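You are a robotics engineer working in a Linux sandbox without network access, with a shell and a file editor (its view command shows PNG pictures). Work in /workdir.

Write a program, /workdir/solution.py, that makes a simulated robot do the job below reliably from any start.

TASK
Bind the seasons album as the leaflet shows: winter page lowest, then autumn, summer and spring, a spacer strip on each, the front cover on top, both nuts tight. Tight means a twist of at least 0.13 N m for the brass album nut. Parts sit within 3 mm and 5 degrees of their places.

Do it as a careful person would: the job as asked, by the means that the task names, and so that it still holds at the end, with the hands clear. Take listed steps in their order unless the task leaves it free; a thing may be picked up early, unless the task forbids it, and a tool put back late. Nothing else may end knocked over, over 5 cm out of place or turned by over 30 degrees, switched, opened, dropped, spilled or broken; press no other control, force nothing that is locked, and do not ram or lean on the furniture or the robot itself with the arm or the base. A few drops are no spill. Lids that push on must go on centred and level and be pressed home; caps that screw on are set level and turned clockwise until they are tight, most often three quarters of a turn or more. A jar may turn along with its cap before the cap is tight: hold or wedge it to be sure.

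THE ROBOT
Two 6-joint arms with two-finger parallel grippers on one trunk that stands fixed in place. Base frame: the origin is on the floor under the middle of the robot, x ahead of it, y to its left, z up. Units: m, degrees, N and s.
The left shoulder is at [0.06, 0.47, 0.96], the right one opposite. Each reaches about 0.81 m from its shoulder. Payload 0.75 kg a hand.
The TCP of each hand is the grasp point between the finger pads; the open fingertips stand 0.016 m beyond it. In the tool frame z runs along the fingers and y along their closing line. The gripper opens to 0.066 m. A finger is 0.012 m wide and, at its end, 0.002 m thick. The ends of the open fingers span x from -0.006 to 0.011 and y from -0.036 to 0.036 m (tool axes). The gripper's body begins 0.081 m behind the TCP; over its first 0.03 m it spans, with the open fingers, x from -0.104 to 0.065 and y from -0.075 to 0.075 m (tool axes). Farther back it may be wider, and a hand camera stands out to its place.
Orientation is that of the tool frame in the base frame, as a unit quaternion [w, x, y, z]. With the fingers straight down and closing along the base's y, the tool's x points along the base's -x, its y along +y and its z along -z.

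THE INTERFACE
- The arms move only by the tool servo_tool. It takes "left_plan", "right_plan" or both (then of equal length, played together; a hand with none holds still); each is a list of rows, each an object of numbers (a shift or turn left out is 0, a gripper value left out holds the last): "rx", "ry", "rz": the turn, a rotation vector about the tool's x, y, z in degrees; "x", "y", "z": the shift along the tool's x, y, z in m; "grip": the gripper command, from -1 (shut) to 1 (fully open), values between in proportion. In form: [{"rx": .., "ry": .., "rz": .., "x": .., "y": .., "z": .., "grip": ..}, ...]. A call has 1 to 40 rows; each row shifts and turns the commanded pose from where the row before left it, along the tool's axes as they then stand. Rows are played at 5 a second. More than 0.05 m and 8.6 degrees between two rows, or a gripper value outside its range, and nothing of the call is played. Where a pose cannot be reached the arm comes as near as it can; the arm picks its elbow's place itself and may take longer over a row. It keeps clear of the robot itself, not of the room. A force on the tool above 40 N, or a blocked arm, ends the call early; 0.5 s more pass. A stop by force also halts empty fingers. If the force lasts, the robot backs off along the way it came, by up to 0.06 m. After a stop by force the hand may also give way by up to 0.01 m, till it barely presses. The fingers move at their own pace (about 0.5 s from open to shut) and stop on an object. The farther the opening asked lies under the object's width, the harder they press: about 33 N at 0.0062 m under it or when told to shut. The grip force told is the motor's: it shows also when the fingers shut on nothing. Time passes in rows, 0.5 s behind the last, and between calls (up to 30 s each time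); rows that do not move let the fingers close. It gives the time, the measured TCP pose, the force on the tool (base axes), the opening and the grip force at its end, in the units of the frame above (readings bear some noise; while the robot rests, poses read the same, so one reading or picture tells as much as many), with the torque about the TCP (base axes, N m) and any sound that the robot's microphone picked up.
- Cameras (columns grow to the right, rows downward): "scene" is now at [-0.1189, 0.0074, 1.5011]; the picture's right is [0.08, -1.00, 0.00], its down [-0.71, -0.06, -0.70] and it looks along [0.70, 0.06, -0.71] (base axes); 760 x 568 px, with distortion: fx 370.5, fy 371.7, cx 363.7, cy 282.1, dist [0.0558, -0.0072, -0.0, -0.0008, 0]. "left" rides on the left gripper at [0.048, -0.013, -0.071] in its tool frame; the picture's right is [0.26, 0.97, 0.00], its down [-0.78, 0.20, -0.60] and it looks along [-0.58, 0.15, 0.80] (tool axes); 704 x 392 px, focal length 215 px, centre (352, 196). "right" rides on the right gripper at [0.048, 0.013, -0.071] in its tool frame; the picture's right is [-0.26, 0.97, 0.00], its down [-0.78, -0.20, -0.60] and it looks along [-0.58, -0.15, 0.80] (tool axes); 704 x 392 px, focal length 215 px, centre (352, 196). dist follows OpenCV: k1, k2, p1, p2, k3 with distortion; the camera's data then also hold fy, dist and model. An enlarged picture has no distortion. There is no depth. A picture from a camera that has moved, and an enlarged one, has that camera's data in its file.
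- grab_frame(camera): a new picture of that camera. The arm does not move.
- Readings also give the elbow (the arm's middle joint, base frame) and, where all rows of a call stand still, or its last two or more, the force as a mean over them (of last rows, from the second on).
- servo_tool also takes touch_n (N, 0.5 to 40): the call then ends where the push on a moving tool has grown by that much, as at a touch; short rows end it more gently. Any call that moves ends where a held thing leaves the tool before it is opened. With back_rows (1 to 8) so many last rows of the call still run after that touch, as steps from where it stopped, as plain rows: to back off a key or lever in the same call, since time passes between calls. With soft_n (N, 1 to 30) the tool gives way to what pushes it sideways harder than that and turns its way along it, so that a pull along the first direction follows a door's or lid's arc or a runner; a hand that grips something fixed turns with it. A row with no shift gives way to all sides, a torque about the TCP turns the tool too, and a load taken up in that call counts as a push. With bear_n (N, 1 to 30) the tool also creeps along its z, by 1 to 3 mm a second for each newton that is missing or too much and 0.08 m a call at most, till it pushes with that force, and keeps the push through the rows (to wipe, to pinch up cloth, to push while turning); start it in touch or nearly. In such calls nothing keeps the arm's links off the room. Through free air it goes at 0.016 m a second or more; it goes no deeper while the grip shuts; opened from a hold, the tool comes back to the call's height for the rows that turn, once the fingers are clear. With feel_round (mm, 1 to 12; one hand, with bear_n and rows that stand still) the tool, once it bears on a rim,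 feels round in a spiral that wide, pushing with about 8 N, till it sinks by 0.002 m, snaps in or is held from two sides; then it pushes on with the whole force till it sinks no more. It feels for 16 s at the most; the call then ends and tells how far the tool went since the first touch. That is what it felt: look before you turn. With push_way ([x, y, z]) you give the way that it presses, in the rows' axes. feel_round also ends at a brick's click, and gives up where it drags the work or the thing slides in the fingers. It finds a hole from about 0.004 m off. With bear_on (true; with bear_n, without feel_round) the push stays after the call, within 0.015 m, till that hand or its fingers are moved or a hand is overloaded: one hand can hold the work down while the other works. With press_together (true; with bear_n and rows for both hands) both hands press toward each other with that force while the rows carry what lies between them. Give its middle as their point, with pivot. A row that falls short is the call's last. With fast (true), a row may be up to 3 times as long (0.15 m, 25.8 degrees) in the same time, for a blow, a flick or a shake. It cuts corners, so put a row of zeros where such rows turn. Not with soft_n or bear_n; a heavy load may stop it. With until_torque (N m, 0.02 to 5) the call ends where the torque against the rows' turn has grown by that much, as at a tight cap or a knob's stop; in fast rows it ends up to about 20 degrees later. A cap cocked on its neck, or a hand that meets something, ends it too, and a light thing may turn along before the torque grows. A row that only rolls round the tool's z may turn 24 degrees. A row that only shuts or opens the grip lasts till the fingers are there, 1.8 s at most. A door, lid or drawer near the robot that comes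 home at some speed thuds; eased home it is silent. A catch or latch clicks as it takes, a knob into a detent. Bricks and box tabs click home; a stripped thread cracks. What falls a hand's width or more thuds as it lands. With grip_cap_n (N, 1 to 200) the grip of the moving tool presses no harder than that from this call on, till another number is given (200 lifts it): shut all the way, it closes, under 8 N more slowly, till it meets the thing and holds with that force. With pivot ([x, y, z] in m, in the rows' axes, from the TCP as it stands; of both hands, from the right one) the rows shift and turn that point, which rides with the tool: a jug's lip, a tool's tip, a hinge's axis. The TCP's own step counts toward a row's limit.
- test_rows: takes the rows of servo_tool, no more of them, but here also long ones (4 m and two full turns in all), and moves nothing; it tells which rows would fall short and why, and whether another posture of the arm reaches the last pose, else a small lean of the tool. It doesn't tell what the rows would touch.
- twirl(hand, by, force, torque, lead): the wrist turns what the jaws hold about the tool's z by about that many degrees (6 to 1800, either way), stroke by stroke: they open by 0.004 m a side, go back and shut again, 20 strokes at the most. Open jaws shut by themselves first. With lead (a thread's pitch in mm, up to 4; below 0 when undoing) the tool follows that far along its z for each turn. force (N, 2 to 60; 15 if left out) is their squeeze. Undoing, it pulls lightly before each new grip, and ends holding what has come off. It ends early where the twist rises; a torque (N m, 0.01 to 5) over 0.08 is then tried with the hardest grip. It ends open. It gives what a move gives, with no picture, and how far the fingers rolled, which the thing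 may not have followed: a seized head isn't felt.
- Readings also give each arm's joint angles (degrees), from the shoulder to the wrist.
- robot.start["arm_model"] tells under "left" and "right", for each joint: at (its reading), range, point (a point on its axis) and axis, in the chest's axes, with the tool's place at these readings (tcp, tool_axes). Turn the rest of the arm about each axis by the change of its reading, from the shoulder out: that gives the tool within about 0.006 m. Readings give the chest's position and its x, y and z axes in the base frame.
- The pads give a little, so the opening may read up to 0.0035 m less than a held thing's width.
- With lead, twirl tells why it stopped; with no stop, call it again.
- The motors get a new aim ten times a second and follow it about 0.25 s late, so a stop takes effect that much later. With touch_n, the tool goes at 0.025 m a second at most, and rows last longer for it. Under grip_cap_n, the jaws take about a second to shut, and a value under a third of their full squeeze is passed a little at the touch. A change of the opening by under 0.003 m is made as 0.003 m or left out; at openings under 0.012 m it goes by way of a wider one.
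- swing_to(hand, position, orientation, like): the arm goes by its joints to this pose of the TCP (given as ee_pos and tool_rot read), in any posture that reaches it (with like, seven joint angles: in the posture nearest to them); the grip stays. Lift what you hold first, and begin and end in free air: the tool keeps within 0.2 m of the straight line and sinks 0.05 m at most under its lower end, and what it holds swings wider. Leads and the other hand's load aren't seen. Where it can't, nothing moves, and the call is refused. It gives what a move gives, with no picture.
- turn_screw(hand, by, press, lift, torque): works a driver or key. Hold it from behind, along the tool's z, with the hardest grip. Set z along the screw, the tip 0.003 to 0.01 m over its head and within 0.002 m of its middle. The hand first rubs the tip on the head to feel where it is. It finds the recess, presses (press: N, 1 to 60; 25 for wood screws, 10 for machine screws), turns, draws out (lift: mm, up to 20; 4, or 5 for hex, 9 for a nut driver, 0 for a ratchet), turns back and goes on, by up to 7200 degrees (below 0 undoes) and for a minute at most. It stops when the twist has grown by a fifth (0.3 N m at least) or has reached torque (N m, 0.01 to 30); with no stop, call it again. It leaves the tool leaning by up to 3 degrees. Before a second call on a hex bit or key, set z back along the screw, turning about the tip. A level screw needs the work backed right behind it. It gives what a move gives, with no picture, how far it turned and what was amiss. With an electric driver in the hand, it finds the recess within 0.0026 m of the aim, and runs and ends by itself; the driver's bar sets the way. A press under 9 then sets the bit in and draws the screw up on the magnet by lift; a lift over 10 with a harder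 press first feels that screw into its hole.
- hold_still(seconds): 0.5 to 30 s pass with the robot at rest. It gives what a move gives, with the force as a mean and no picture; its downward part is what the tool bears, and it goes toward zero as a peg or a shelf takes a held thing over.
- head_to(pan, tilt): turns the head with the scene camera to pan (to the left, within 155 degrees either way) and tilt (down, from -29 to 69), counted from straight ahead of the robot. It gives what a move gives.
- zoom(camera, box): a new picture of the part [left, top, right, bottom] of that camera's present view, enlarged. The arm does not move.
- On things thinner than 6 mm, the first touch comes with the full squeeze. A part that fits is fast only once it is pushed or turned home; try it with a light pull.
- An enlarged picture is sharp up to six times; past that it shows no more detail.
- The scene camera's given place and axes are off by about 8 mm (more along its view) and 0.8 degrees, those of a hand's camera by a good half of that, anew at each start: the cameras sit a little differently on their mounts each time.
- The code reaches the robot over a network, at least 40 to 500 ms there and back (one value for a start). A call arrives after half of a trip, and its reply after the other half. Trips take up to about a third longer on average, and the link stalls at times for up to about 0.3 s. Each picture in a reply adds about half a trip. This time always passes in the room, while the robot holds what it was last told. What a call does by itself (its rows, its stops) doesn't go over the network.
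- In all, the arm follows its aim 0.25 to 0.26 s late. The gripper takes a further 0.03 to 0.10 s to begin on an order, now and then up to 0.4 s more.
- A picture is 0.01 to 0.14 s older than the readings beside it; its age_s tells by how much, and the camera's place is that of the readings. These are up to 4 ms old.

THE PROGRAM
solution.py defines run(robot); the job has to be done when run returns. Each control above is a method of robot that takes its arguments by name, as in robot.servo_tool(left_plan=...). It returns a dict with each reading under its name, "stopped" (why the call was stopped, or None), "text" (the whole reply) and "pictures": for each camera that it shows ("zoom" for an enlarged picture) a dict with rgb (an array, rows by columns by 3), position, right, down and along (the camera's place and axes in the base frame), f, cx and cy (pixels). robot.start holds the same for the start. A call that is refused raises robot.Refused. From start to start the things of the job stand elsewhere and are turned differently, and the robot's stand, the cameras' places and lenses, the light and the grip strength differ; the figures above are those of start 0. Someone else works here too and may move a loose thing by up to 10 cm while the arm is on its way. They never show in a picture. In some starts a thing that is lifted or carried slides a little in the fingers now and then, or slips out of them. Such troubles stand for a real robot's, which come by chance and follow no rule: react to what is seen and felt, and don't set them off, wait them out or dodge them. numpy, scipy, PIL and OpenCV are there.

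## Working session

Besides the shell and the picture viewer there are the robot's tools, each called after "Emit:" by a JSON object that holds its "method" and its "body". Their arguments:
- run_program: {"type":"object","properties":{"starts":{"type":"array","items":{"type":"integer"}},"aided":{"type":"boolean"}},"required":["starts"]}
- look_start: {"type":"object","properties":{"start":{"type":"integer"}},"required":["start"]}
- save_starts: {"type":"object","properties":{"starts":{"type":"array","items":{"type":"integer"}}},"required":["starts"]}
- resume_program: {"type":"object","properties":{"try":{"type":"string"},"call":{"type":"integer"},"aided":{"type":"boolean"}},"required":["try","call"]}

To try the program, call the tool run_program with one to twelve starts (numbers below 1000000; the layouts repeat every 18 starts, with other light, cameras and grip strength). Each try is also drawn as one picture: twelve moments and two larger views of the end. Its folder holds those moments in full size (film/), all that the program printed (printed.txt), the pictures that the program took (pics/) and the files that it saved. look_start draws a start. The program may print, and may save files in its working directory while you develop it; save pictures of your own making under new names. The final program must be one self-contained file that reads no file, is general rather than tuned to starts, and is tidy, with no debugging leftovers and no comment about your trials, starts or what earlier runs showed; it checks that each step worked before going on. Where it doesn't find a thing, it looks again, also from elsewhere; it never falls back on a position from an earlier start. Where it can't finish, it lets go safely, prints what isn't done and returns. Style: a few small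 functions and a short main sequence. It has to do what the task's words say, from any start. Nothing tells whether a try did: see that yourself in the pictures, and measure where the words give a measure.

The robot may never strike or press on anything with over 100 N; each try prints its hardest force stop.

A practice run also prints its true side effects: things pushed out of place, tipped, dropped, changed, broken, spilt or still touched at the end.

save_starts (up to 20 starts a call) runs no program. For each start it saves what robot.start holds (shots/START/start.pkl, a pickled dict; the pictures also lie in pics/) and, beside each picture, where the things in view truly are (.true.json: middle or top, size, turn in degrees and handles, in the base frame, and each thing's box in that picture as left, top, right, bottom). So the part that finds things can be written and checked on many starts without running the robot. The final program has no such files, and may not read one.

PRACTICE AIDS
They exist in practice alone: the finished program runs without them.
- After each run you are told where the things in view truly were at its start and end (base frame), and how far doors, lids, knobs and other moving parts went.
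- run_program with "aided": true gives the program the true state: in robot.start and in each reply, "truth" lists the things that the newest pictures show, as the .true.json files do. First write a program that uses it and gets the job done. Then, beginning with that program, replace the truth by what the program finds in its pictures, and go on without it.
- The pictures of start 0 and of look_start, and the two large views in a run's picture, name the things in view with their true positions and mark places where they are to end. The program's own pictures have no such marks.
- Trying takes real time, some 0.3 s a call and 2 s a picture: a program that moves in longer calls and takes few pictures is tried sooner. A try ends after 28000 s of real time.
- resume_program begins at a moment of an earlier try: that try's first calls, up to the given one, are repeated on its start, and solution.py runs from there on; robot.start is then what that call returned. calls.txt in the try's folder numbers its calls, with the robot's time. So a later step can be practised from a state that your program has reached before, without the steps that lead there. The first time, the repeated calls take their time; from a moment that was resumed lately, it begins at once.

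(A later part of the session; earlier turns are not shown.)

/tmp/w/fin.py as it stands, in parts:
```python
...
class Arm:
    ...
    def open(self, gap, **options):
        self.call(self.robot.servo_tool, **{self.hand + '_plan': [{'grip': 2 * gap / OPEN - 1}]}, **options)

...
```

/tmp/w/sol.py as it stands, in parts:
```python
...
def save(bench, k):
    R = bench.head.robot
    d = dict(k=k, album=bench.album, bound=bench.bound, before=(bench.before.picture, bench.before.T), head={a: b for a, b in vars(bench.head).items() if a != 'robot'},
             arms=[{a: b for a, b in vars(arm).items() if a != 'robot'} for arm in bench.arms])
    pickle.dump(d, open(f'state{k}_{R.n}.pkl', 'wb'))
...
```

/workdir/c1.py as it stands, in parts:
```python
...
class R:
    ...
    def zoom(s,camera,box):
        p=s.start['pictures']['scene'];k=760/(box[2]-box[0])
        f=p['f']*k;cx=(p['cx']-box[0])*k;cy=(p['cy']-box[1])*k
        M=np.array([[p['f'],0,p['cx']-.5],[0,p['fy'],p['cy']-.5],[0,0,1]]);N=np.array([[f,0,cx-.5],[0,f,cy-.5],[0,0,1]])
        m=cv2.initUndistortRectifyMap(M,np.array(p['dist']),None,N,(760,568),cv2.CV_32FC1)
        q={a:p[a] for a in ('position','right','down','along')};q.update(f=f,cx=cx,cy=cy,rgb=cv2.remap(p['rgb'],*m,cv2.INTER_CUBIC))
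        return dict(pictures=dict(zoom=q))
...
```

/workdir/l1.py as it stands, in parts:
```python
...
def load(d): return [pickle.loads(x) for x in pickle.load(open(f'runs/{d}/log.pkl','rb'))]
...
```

View /workdir/v/f217.png

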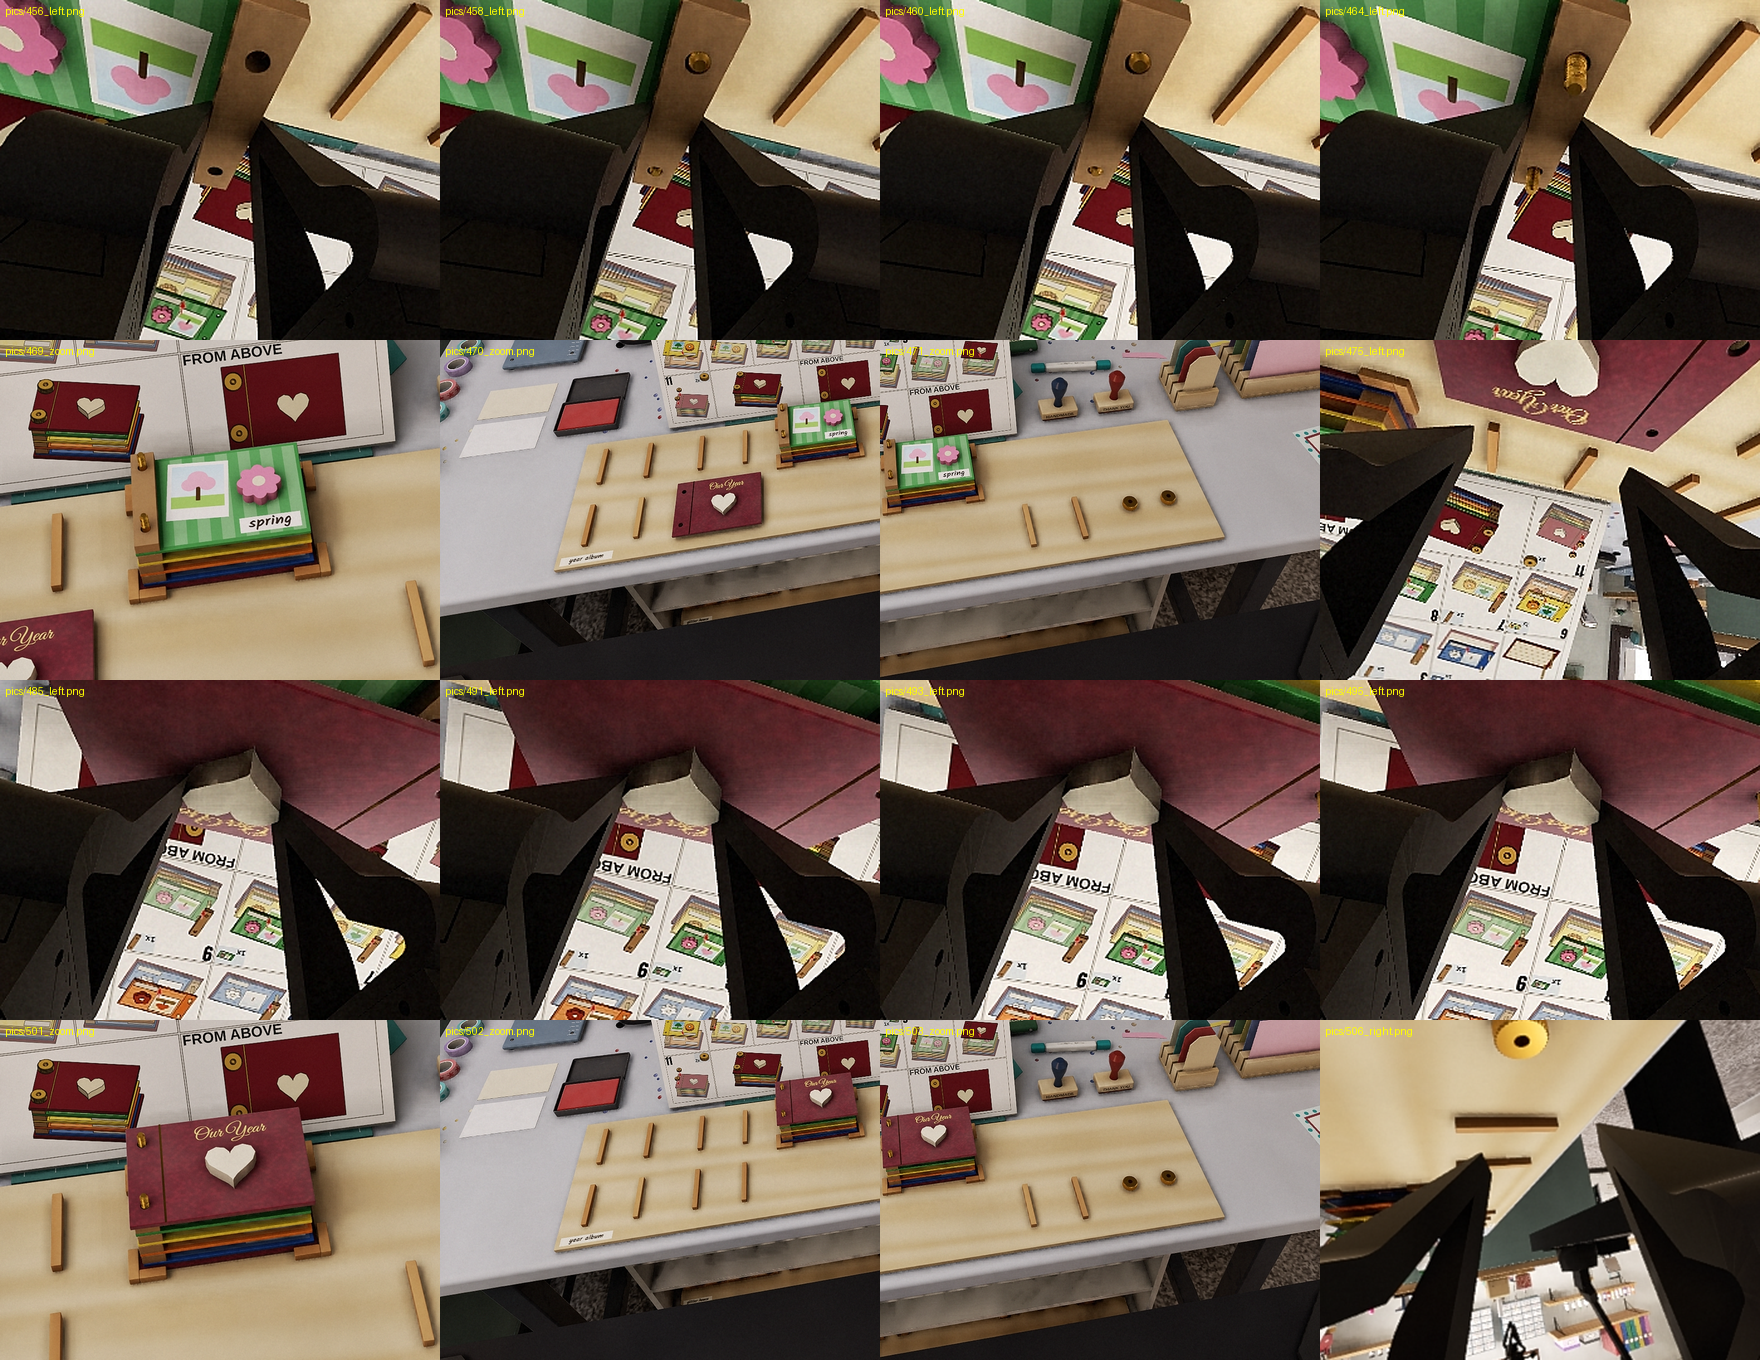

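```bash
cd /workdir/runs/043_start217; python3 - <<'EOF'
from PIL import Image, ImageDraw
import glob
fs=sorted([f for f in glob.glob('pics/*.png') if 510<=int(f[5:].split('_')[0])<=560], key=lambda f:int(f[5:].split('_')[0]))[:12]
ims=[]
for f in fs:
    im=Image.open(f).convert('RGB')
    if 'zoom' not in f: im=im.crop((200,40,510,280))
    im=im.resize((440,340),Image.LANCZOS); ImageDraw.Draw(im).text((5,5),f,fill='yellow'); ims.append(im)
M=Image.new('RGB',(440*4,340*3))
for k,im in enumerate(ims): M.paste(im,(440*(k%4),340*(k//4)))
M.save('/workdir/v/f217.png')
import json
for f in fs:
    print(f, json.load(open(f[:-3]+'json'))['position'])
EOF
```

```text
pics/513_right.png [0.4424, 0.0354, 0.8723]
pics/518_right.png [0.4441, 0.0385, 0.8556]
pics/523_right.png [0.4413, 0.0372, 0.8534]
pics/530_right.png [0.4333, 0.038, 0.8292]
pics/536_right.png [0.4314, 0.0372, 0.8269]
pics/541_right.png [0.4347, 0.0338, 0.8247]
pics/545_right.png [0.4155, -0.0866, 0.767]
pics/552_zoom.png [-0.1202, -0.0158, 1.5008]
pics/553_zoom.png [-0.1202, -0.0158, 1.5008]
pics/554_zoom.png [-0.1202, -0.0158, 1.5008]
pics/557_left.png [0.3294, 0.0323, 0.8704]
```

View /workdir/v/f217.png

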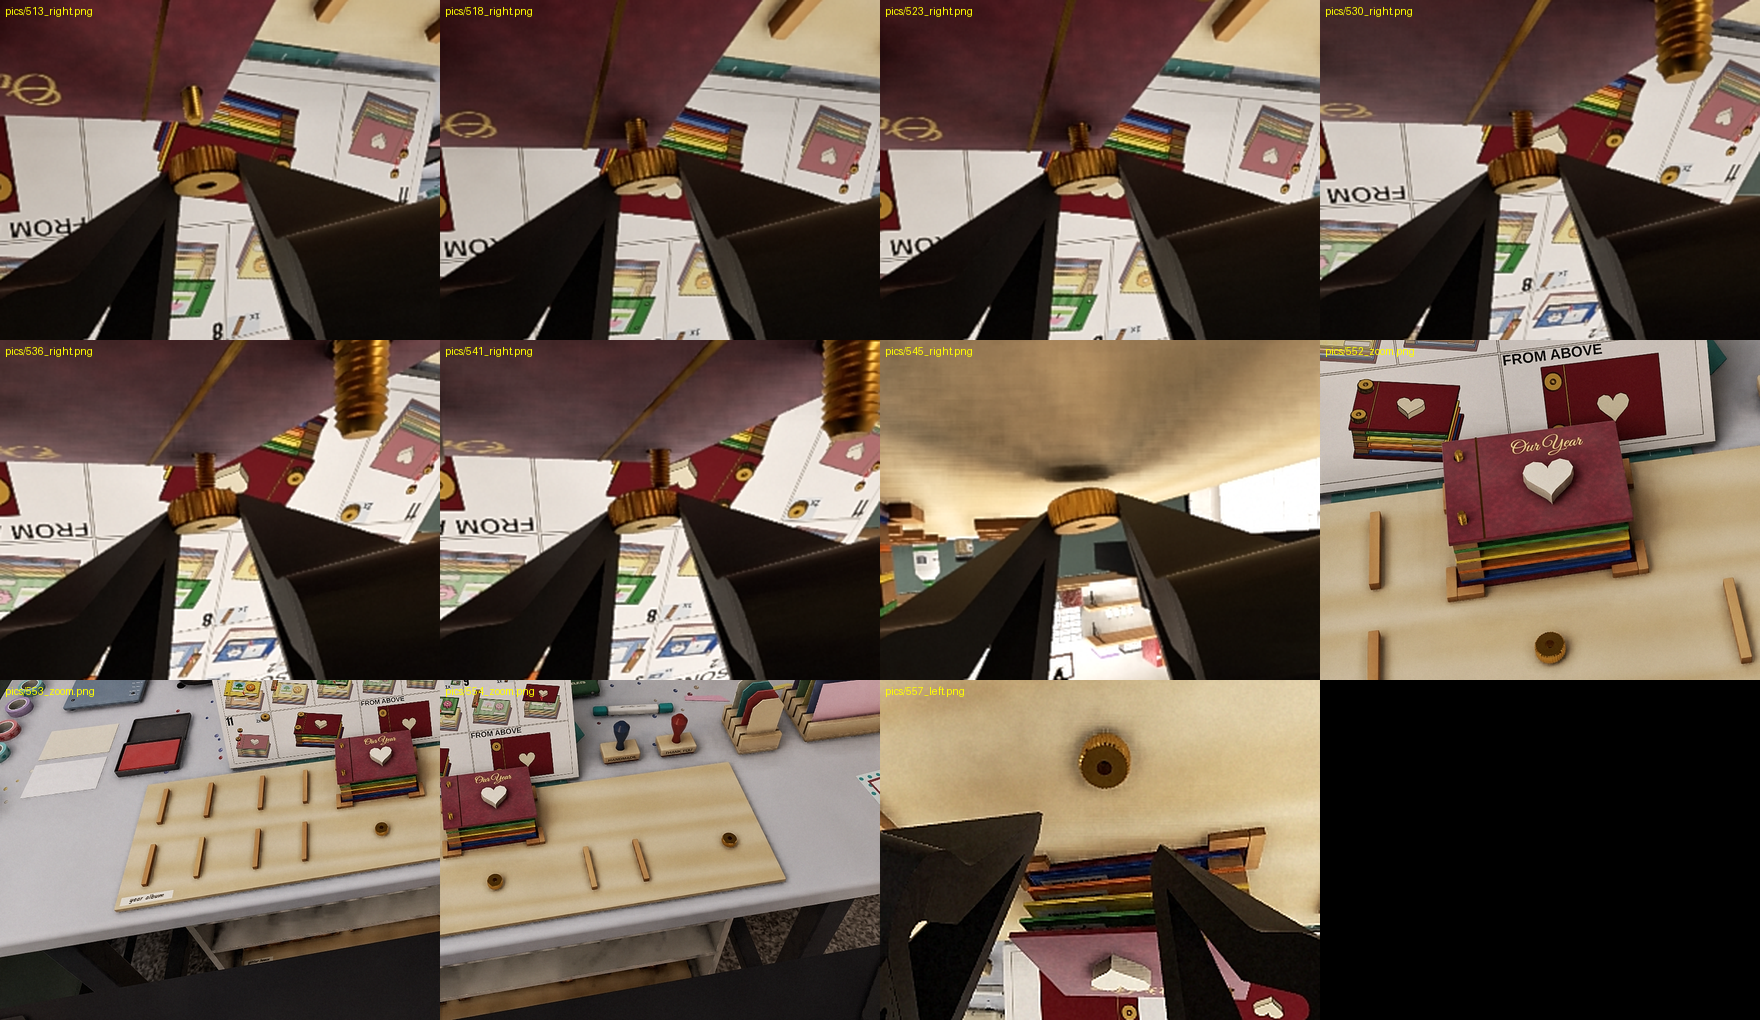

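```bash
cd /workdir/runs/043_start217; python3 - <<'EOF'
from PIL import Image, ImageDraw
import glob
fs=sorted([f for f in glob.glob('pics/*.png') if 558<=int(f[5:].split('_')[0])], key=lambda f:int(f[5:].split('_')[0]))[:16]
ims=[]
for f in fs:
    im=Image.open(f).convert('RGB')
    if 'zoom' not in f: im=im.crop((200,40,510,280))
    im=im.resize((440,340),Image.LANCZOS); ImageDraw.Draw(im).text((5,5),f,fill='yellow'); ims.append(im)
M=Image.new('RGB',(440*4,340*4))
for k,im in enumerate(ims): M.paste(im,(440*(k%4),340*(k//4)))
M.save('/workdir/v/f217.png')
EOF
```

```text
(no output)
```

View /workdir/v/f217.png

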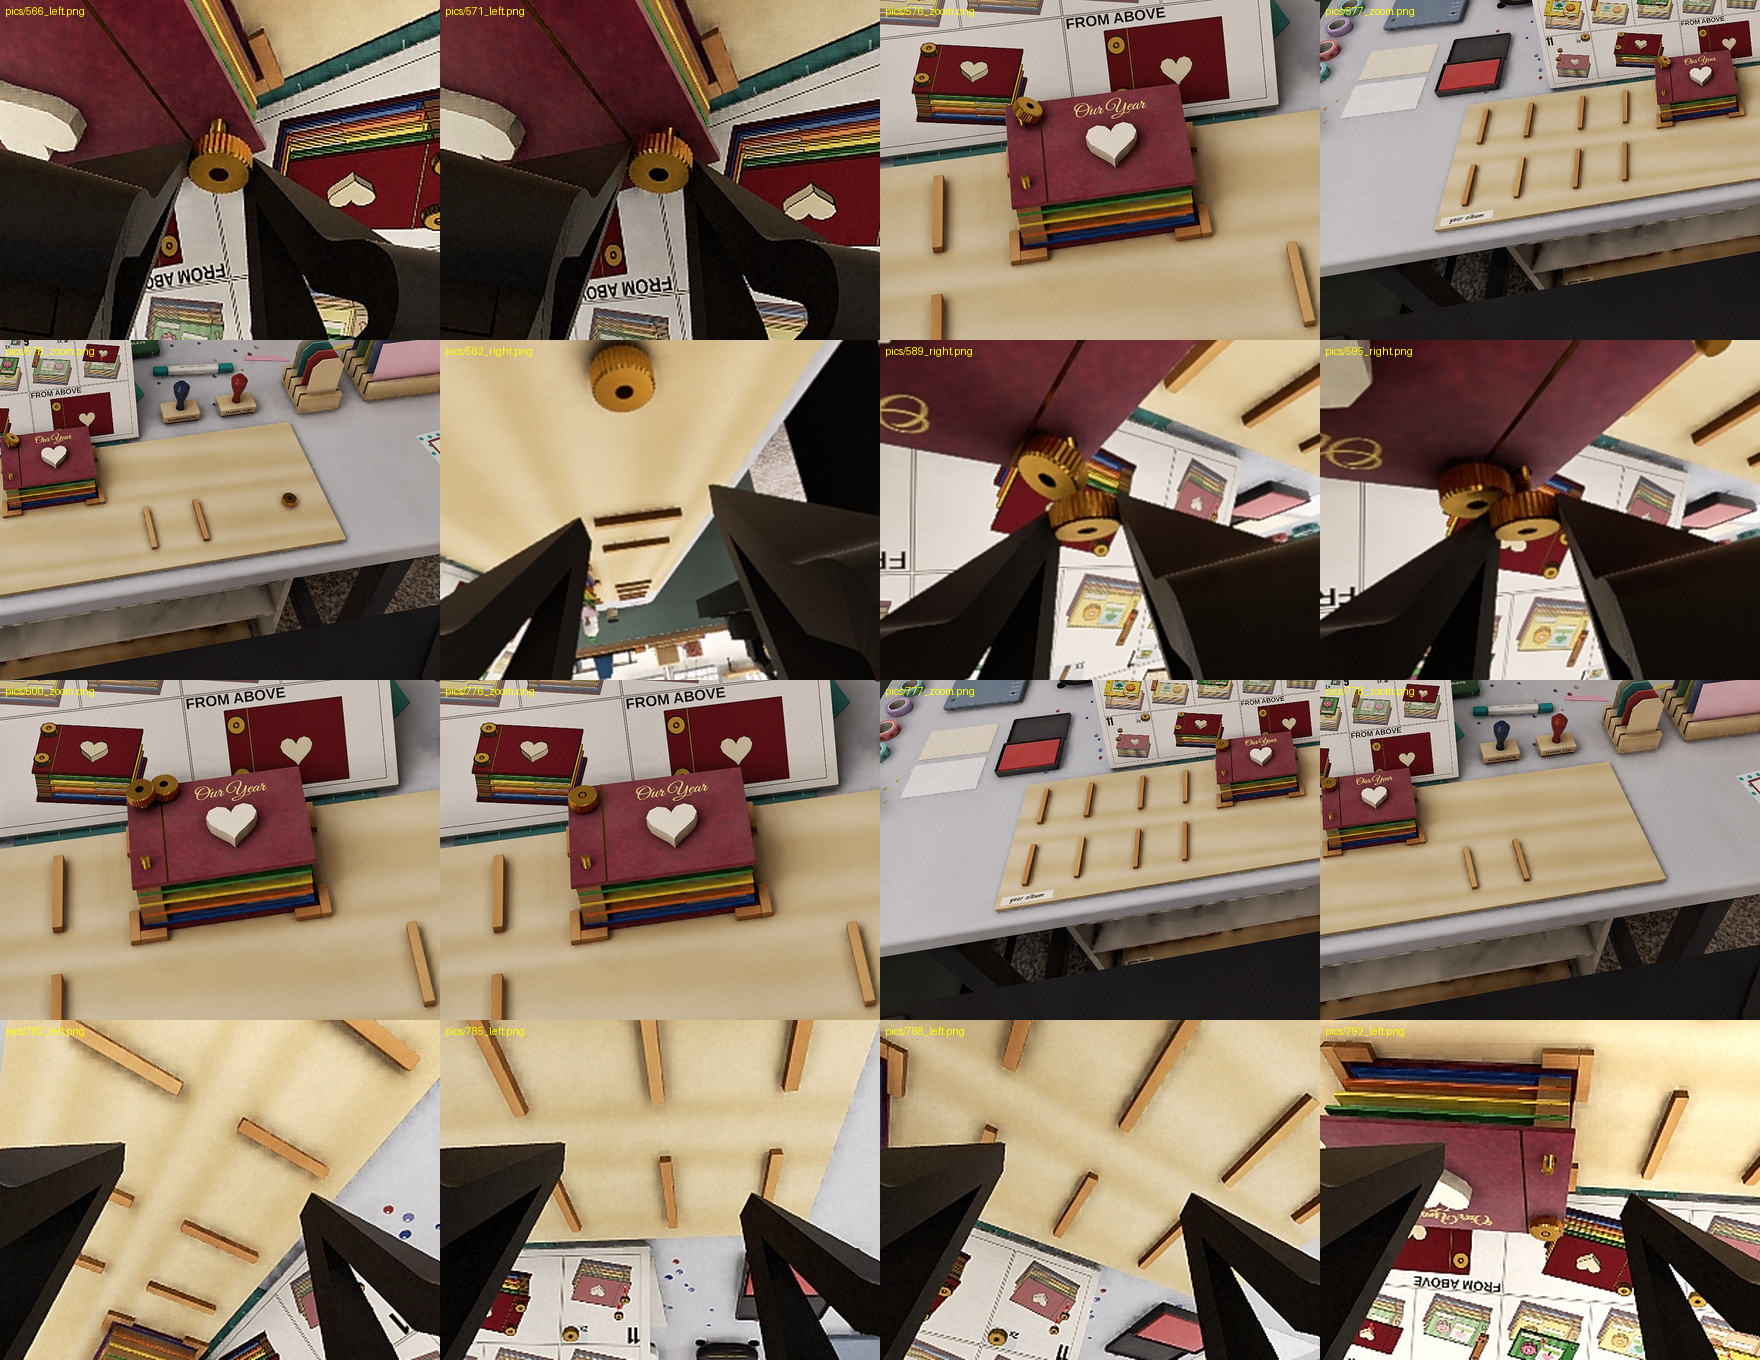

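```bash
cd /workdir; cmp solution.py runs/043_start227/solution.py && echo same file; python3 - <<'EOF'
import glob,os
from PIL import Image, ImageDraw
ims=[]
for s in (216,220,221,222,226,227):
    d=f'runs/043_start{s}'
    fs=sorted(glob.glob(d+'/pics/*.png'), key=lambda f:int(os.path.basename(f).split('_')[0]))
    legs=[[]]
    for f in fs:
        if 'zoom' in f or 'scene' in f:
            if legs[-1]: legs.append([])
        else: legs[-1].append(f)
    print(s,[len(l) for l in legs])
    ims+=[l[0] for l in legs[1:] if len(l)==1]
M=Image.new('RGB',(440*4,245*((len(ims)+3)//4)))
for k,f in enumerate(ims):
    im=Image.open(f).convert('RGB').resize((440,245)); ImageDraw.Draw(im).text((5,5),f[9:],fill='red'); M.paste(im,(440*(k%4),245*(k//4)))
M.save('v/retry.png'); print(ims)
ims=[]
for s in range(216,228):
    f=sorted(glob.glob(f'runs/043_start{s}/pics/*zoom.png'), key=lambda f:int(os.path.basename(f).split('_')[0]))[-1]
    im=Image.open(f).convert('RGB').resize((440,330)); ImageDraw.Draw(im).text((5,5),str(s),fill='blue'); ims.append(im)
M=Image.new('RGB',(440*4,330*3))
for k,im in enumerate(ims): M.paste(im,(440*(k%4),330*(k//4)))
M.save('v/ends.png')
EOF
```

```text
same file
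216 [2, 14, 11, 2, 7, 9, 2, 8, 7, 2, 8, 2, 7, 1, 2, 5, 2, 6, 2, 3, 2, 3, 0]
220 [2, 14, 2, 11, 2, 11, 2, 9, 2, 28, 2, 10, 2, 5, 6, 2, 7, 5, 3, 3, 0]
221 [2, 14, 11, 7, 9, 2, 9, 7, 2, 9, 6, 2, 5, 5, 1, 2, 3, 2, 3, 0]
222 [2, 14, 2, 12, 1, 7, 9, 7, 2, 8, 6, 7, 5, 5, 3, 4, 0]
226 [2, 14, 2, 10, 1, 8, 9, 8, 6, 6, 6, 9, 5, 3, 3, 0]
227 [2, 14, 2, 11, 2, 11, 2, 9, 2, 6, 2, 8, 2, 7, 7, 2, 6, 5, 3, 3, 0]
['runs/043_start216/pics/417_right.png', 'runs/043_start221/pics/469_left.png', 'runs/043_start222/pics/146_right.png', 'runs/043_start226/pics/136_right.png']
```

View /workdir/v/retry.png

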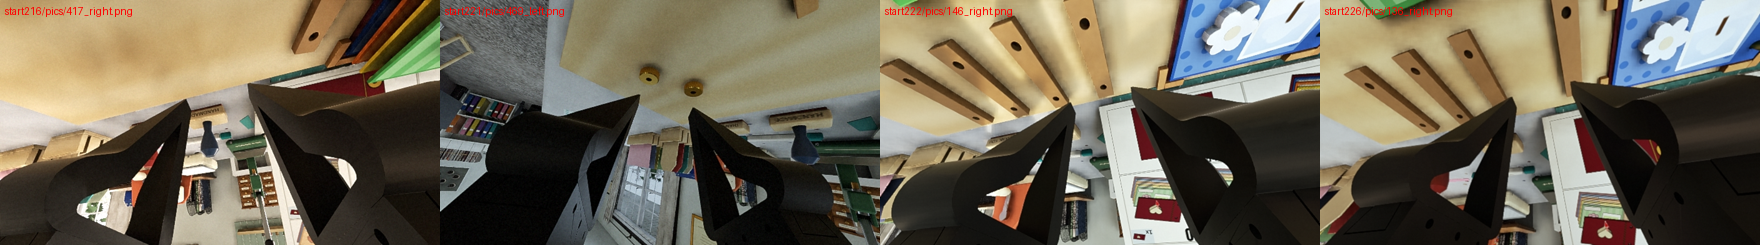

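View /workdir/v/ends.png

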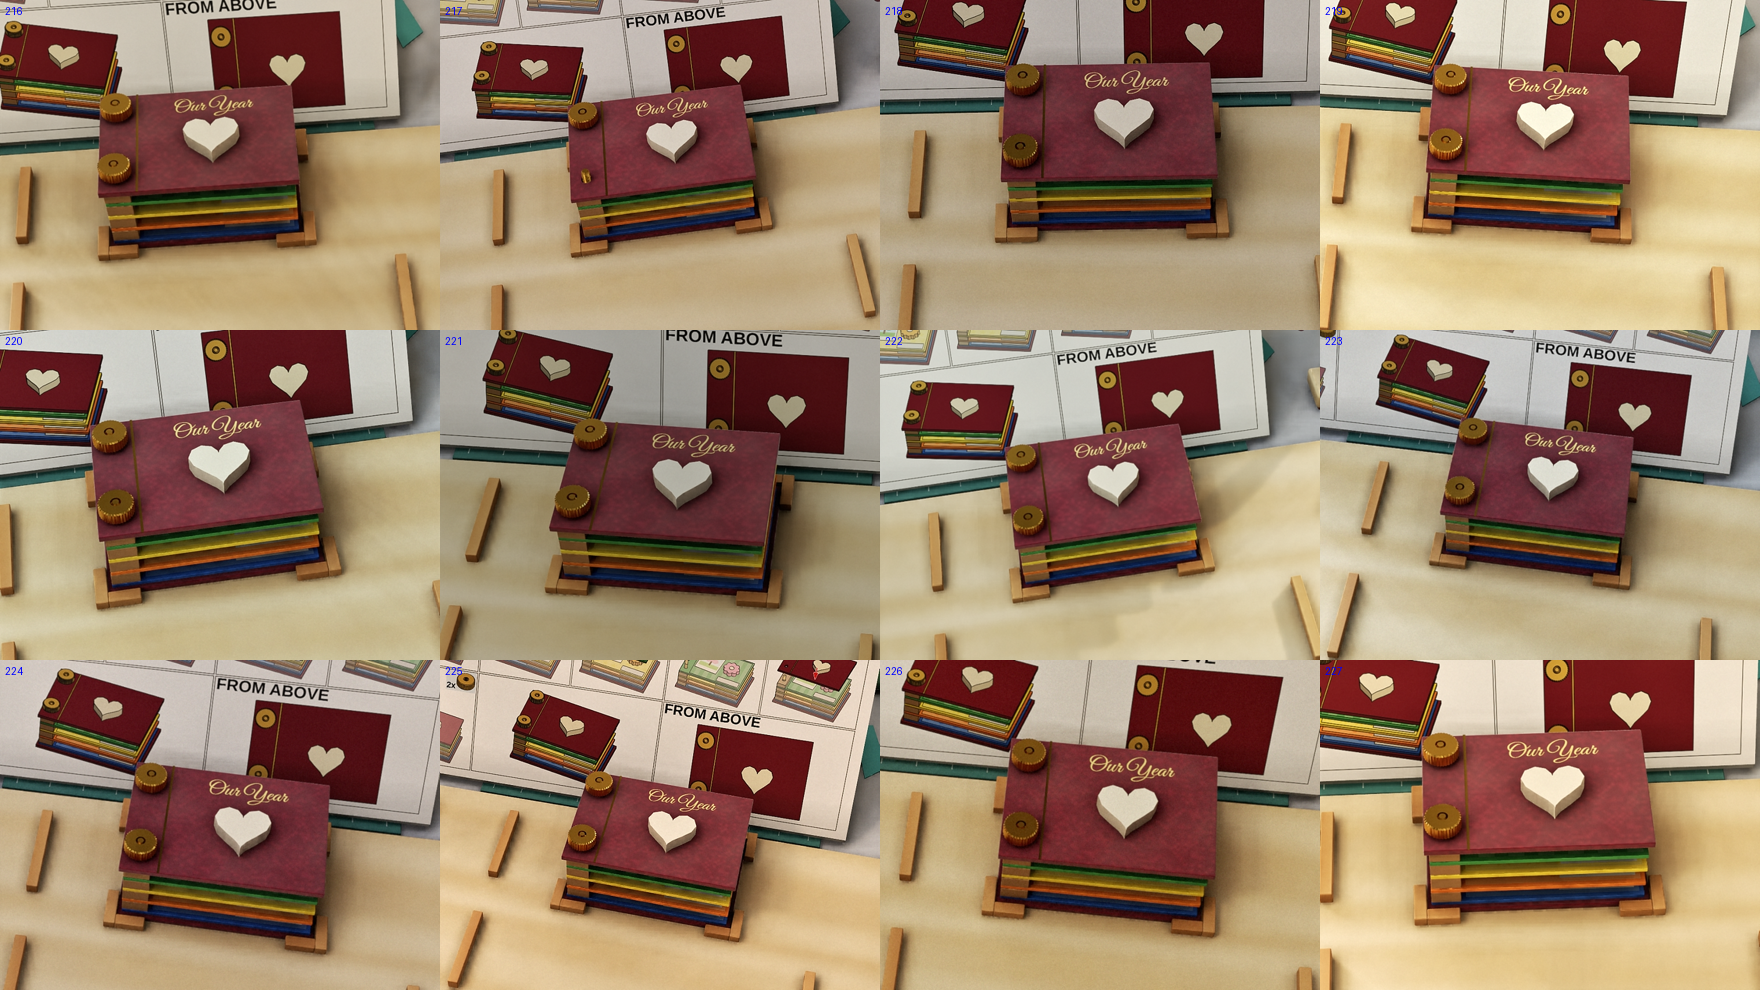

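```bash
cd /workdir; python3 - <<'EOF'
import glob,os
from PIL import Image, ImageDraw
rows=[]
for s in (216,220,227):
    d=f'runs/043_start{s}'
    fs=sorted(glob.glob(d+'/pics/*.png'), key=lambda f:int(os.path.basename(f).split('_')[0]))
    legs=[[]]; after=[]
    for f in fs:
        if 'zoom' in f or 'scene' in f:
            if legs[-1]: legs.append([]); after.append(f)
        else: legs[-1].append(f)
    rows.append([(l[-1],a,len(l)) for l,a in zip(legs[2:-3],after[2:])])
for s,row in zip((216,220,227),rows):
    M=Image.new('RGB',(310*6,350*3))
    for k,(f,a,n) in enumerate(row[:18]):
        im=Image.open(f).convert('RGB').resize((310,173)); ImageDraw.Draw(im).text((5,5),f'{os.path.basename(f)} n{n}',fill='red'); M.paste(im,(310*(k%6),350*(k//6)))
        M.paste(Image.open(a).convert('RGB').crop((0,100,760,524)).resize((310,173)),(310*(k%6),350*(k//6)+173))
    M.save(f'v/legs{s}.png')
EOF
```

```text
(no output)
```

View /workdir/v/legs216.png

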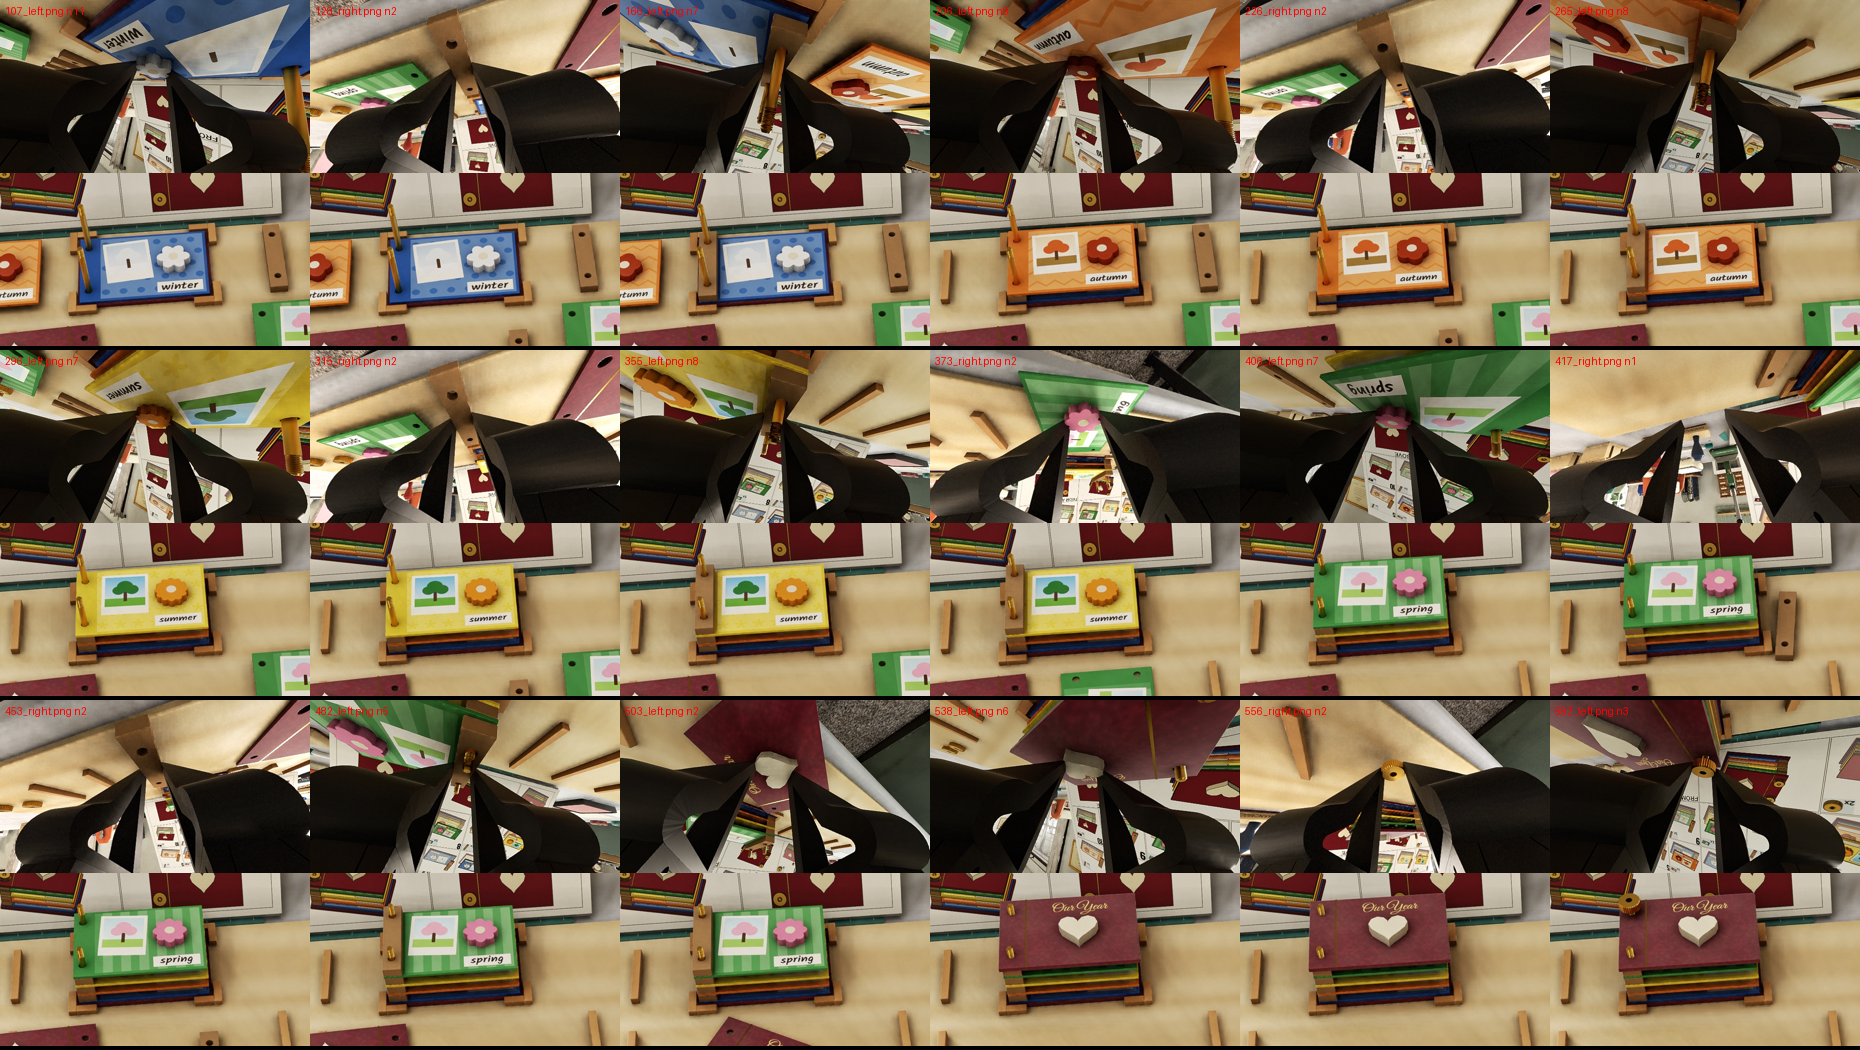

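View /workdir/v/legs220.png

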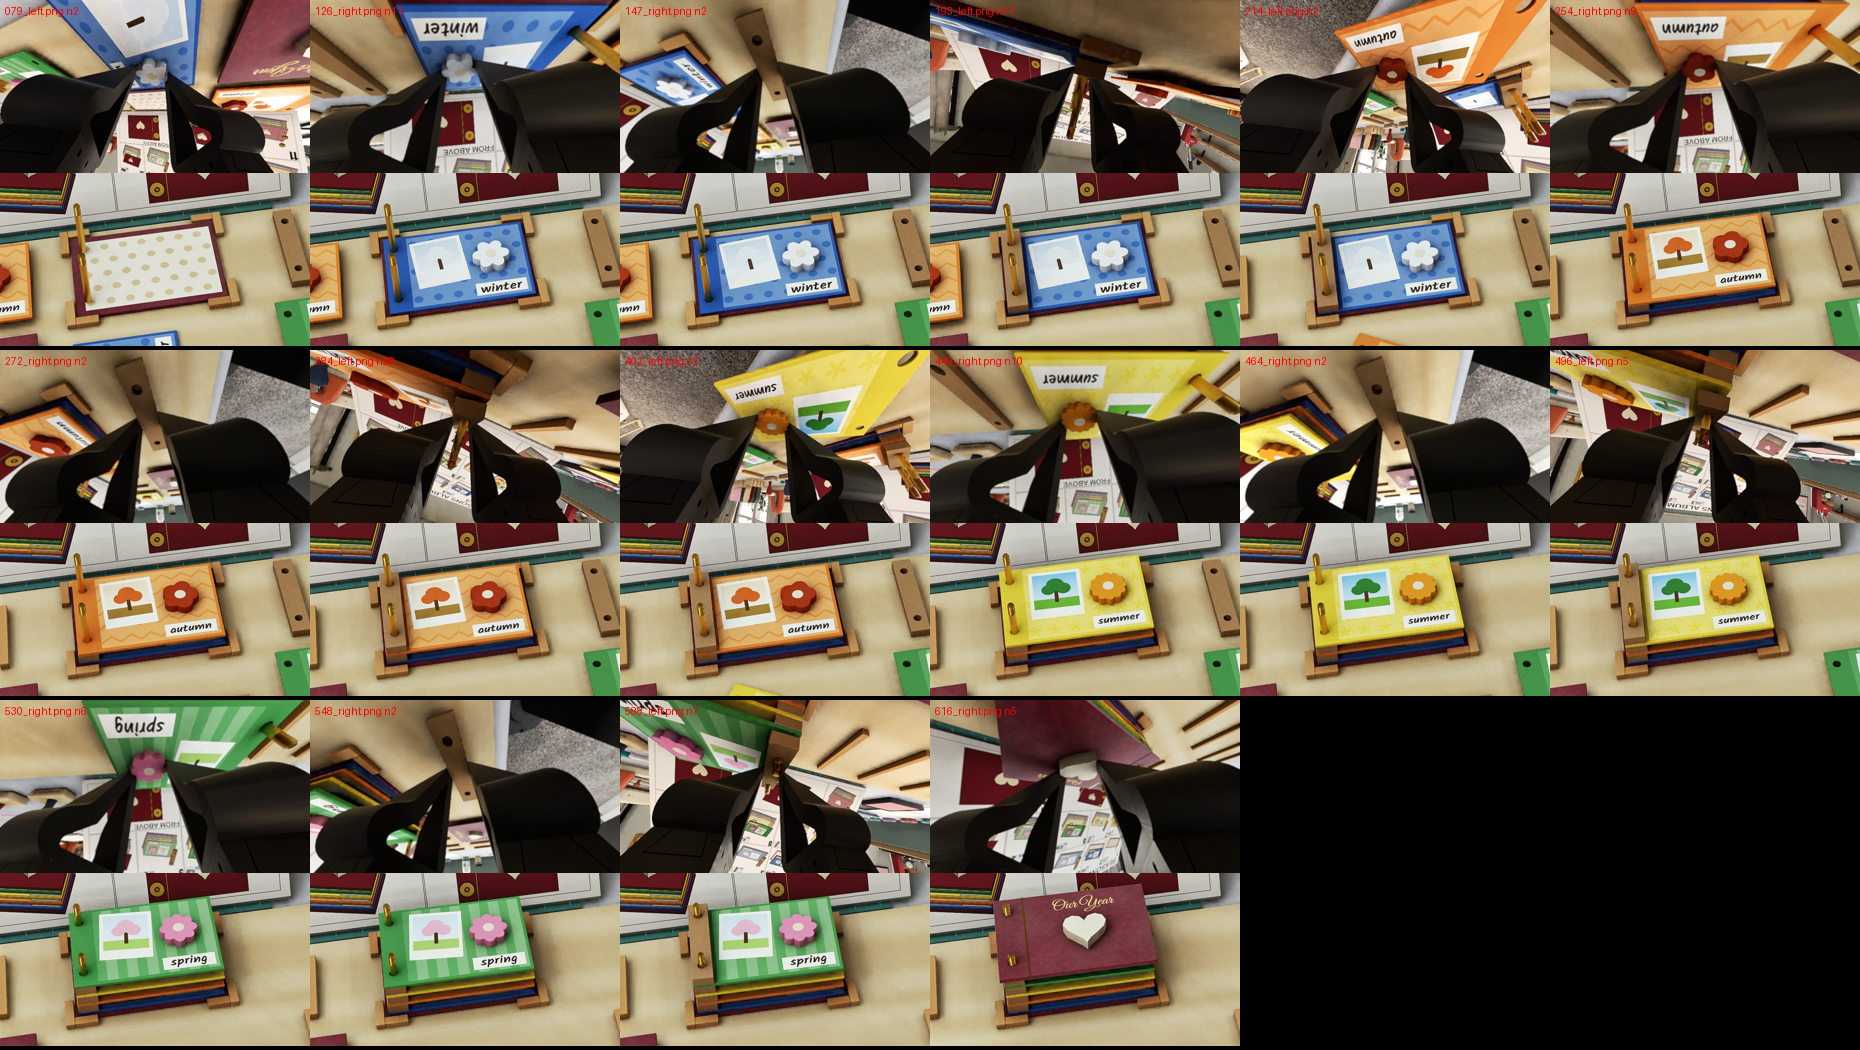

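View /workdir/v/legs227.png

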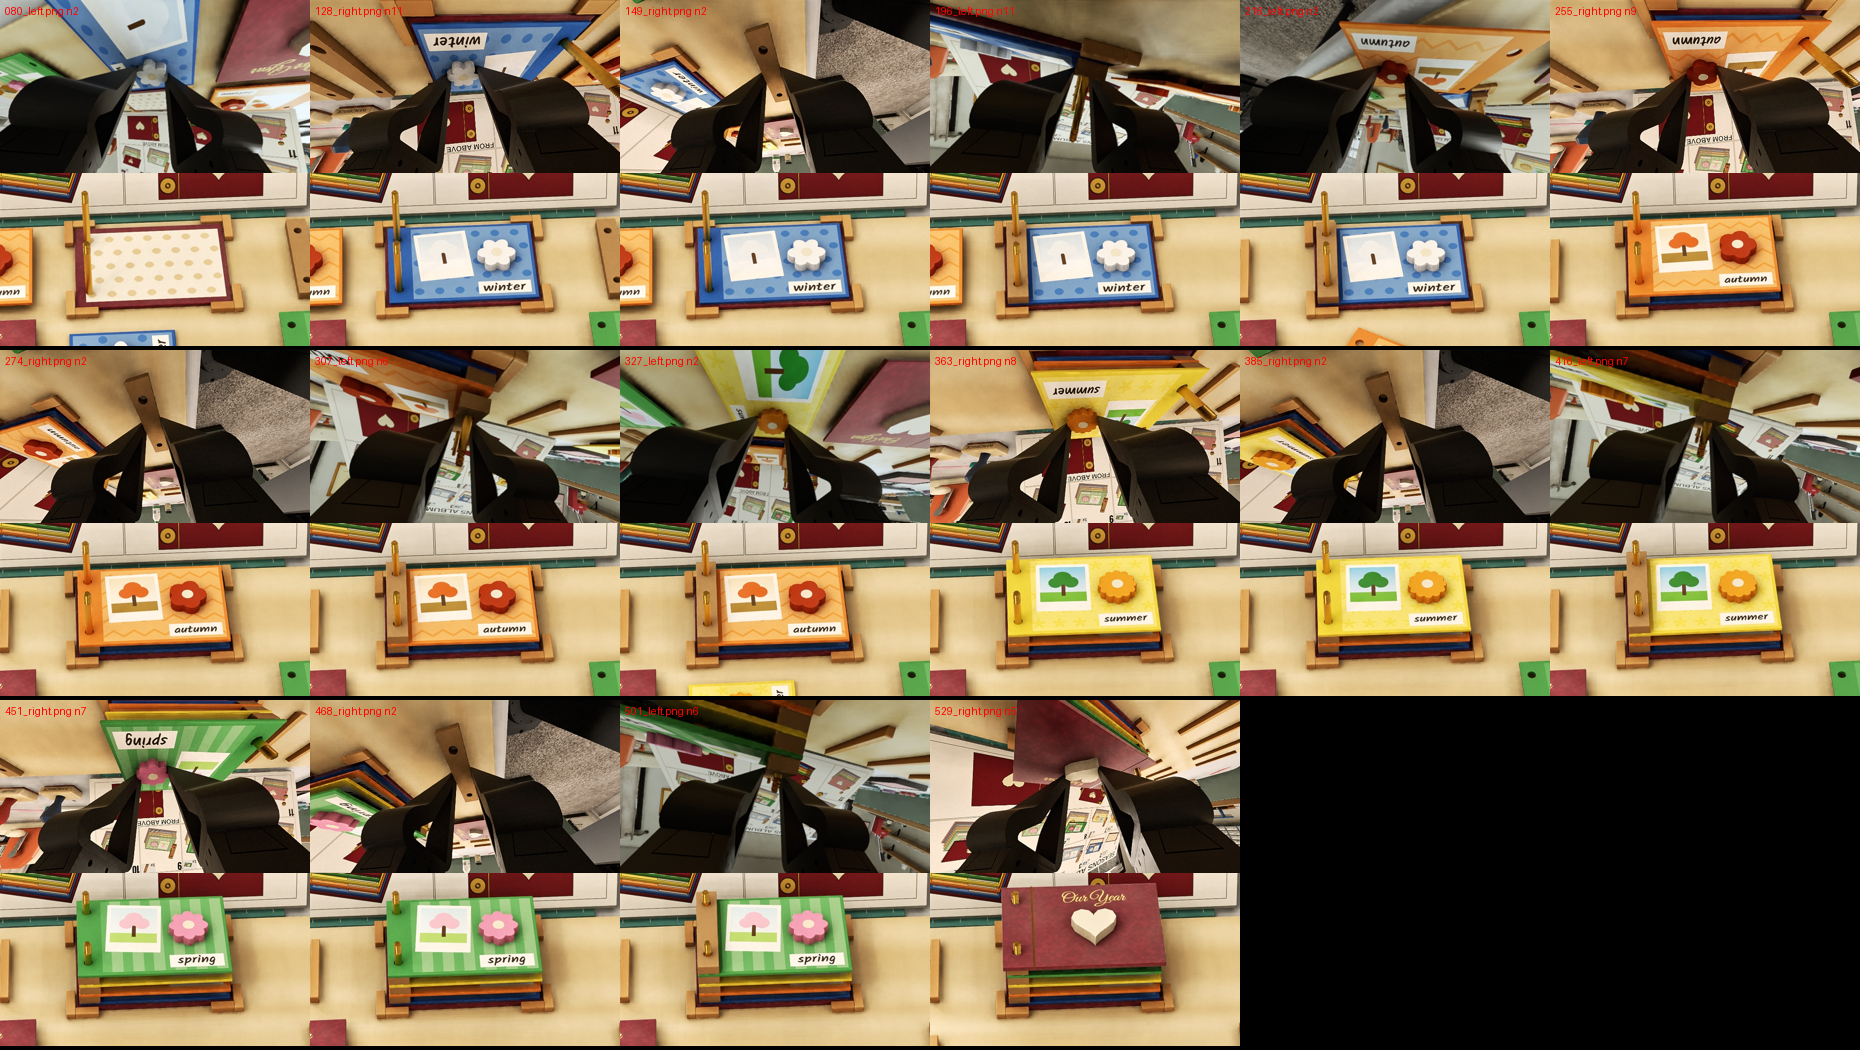

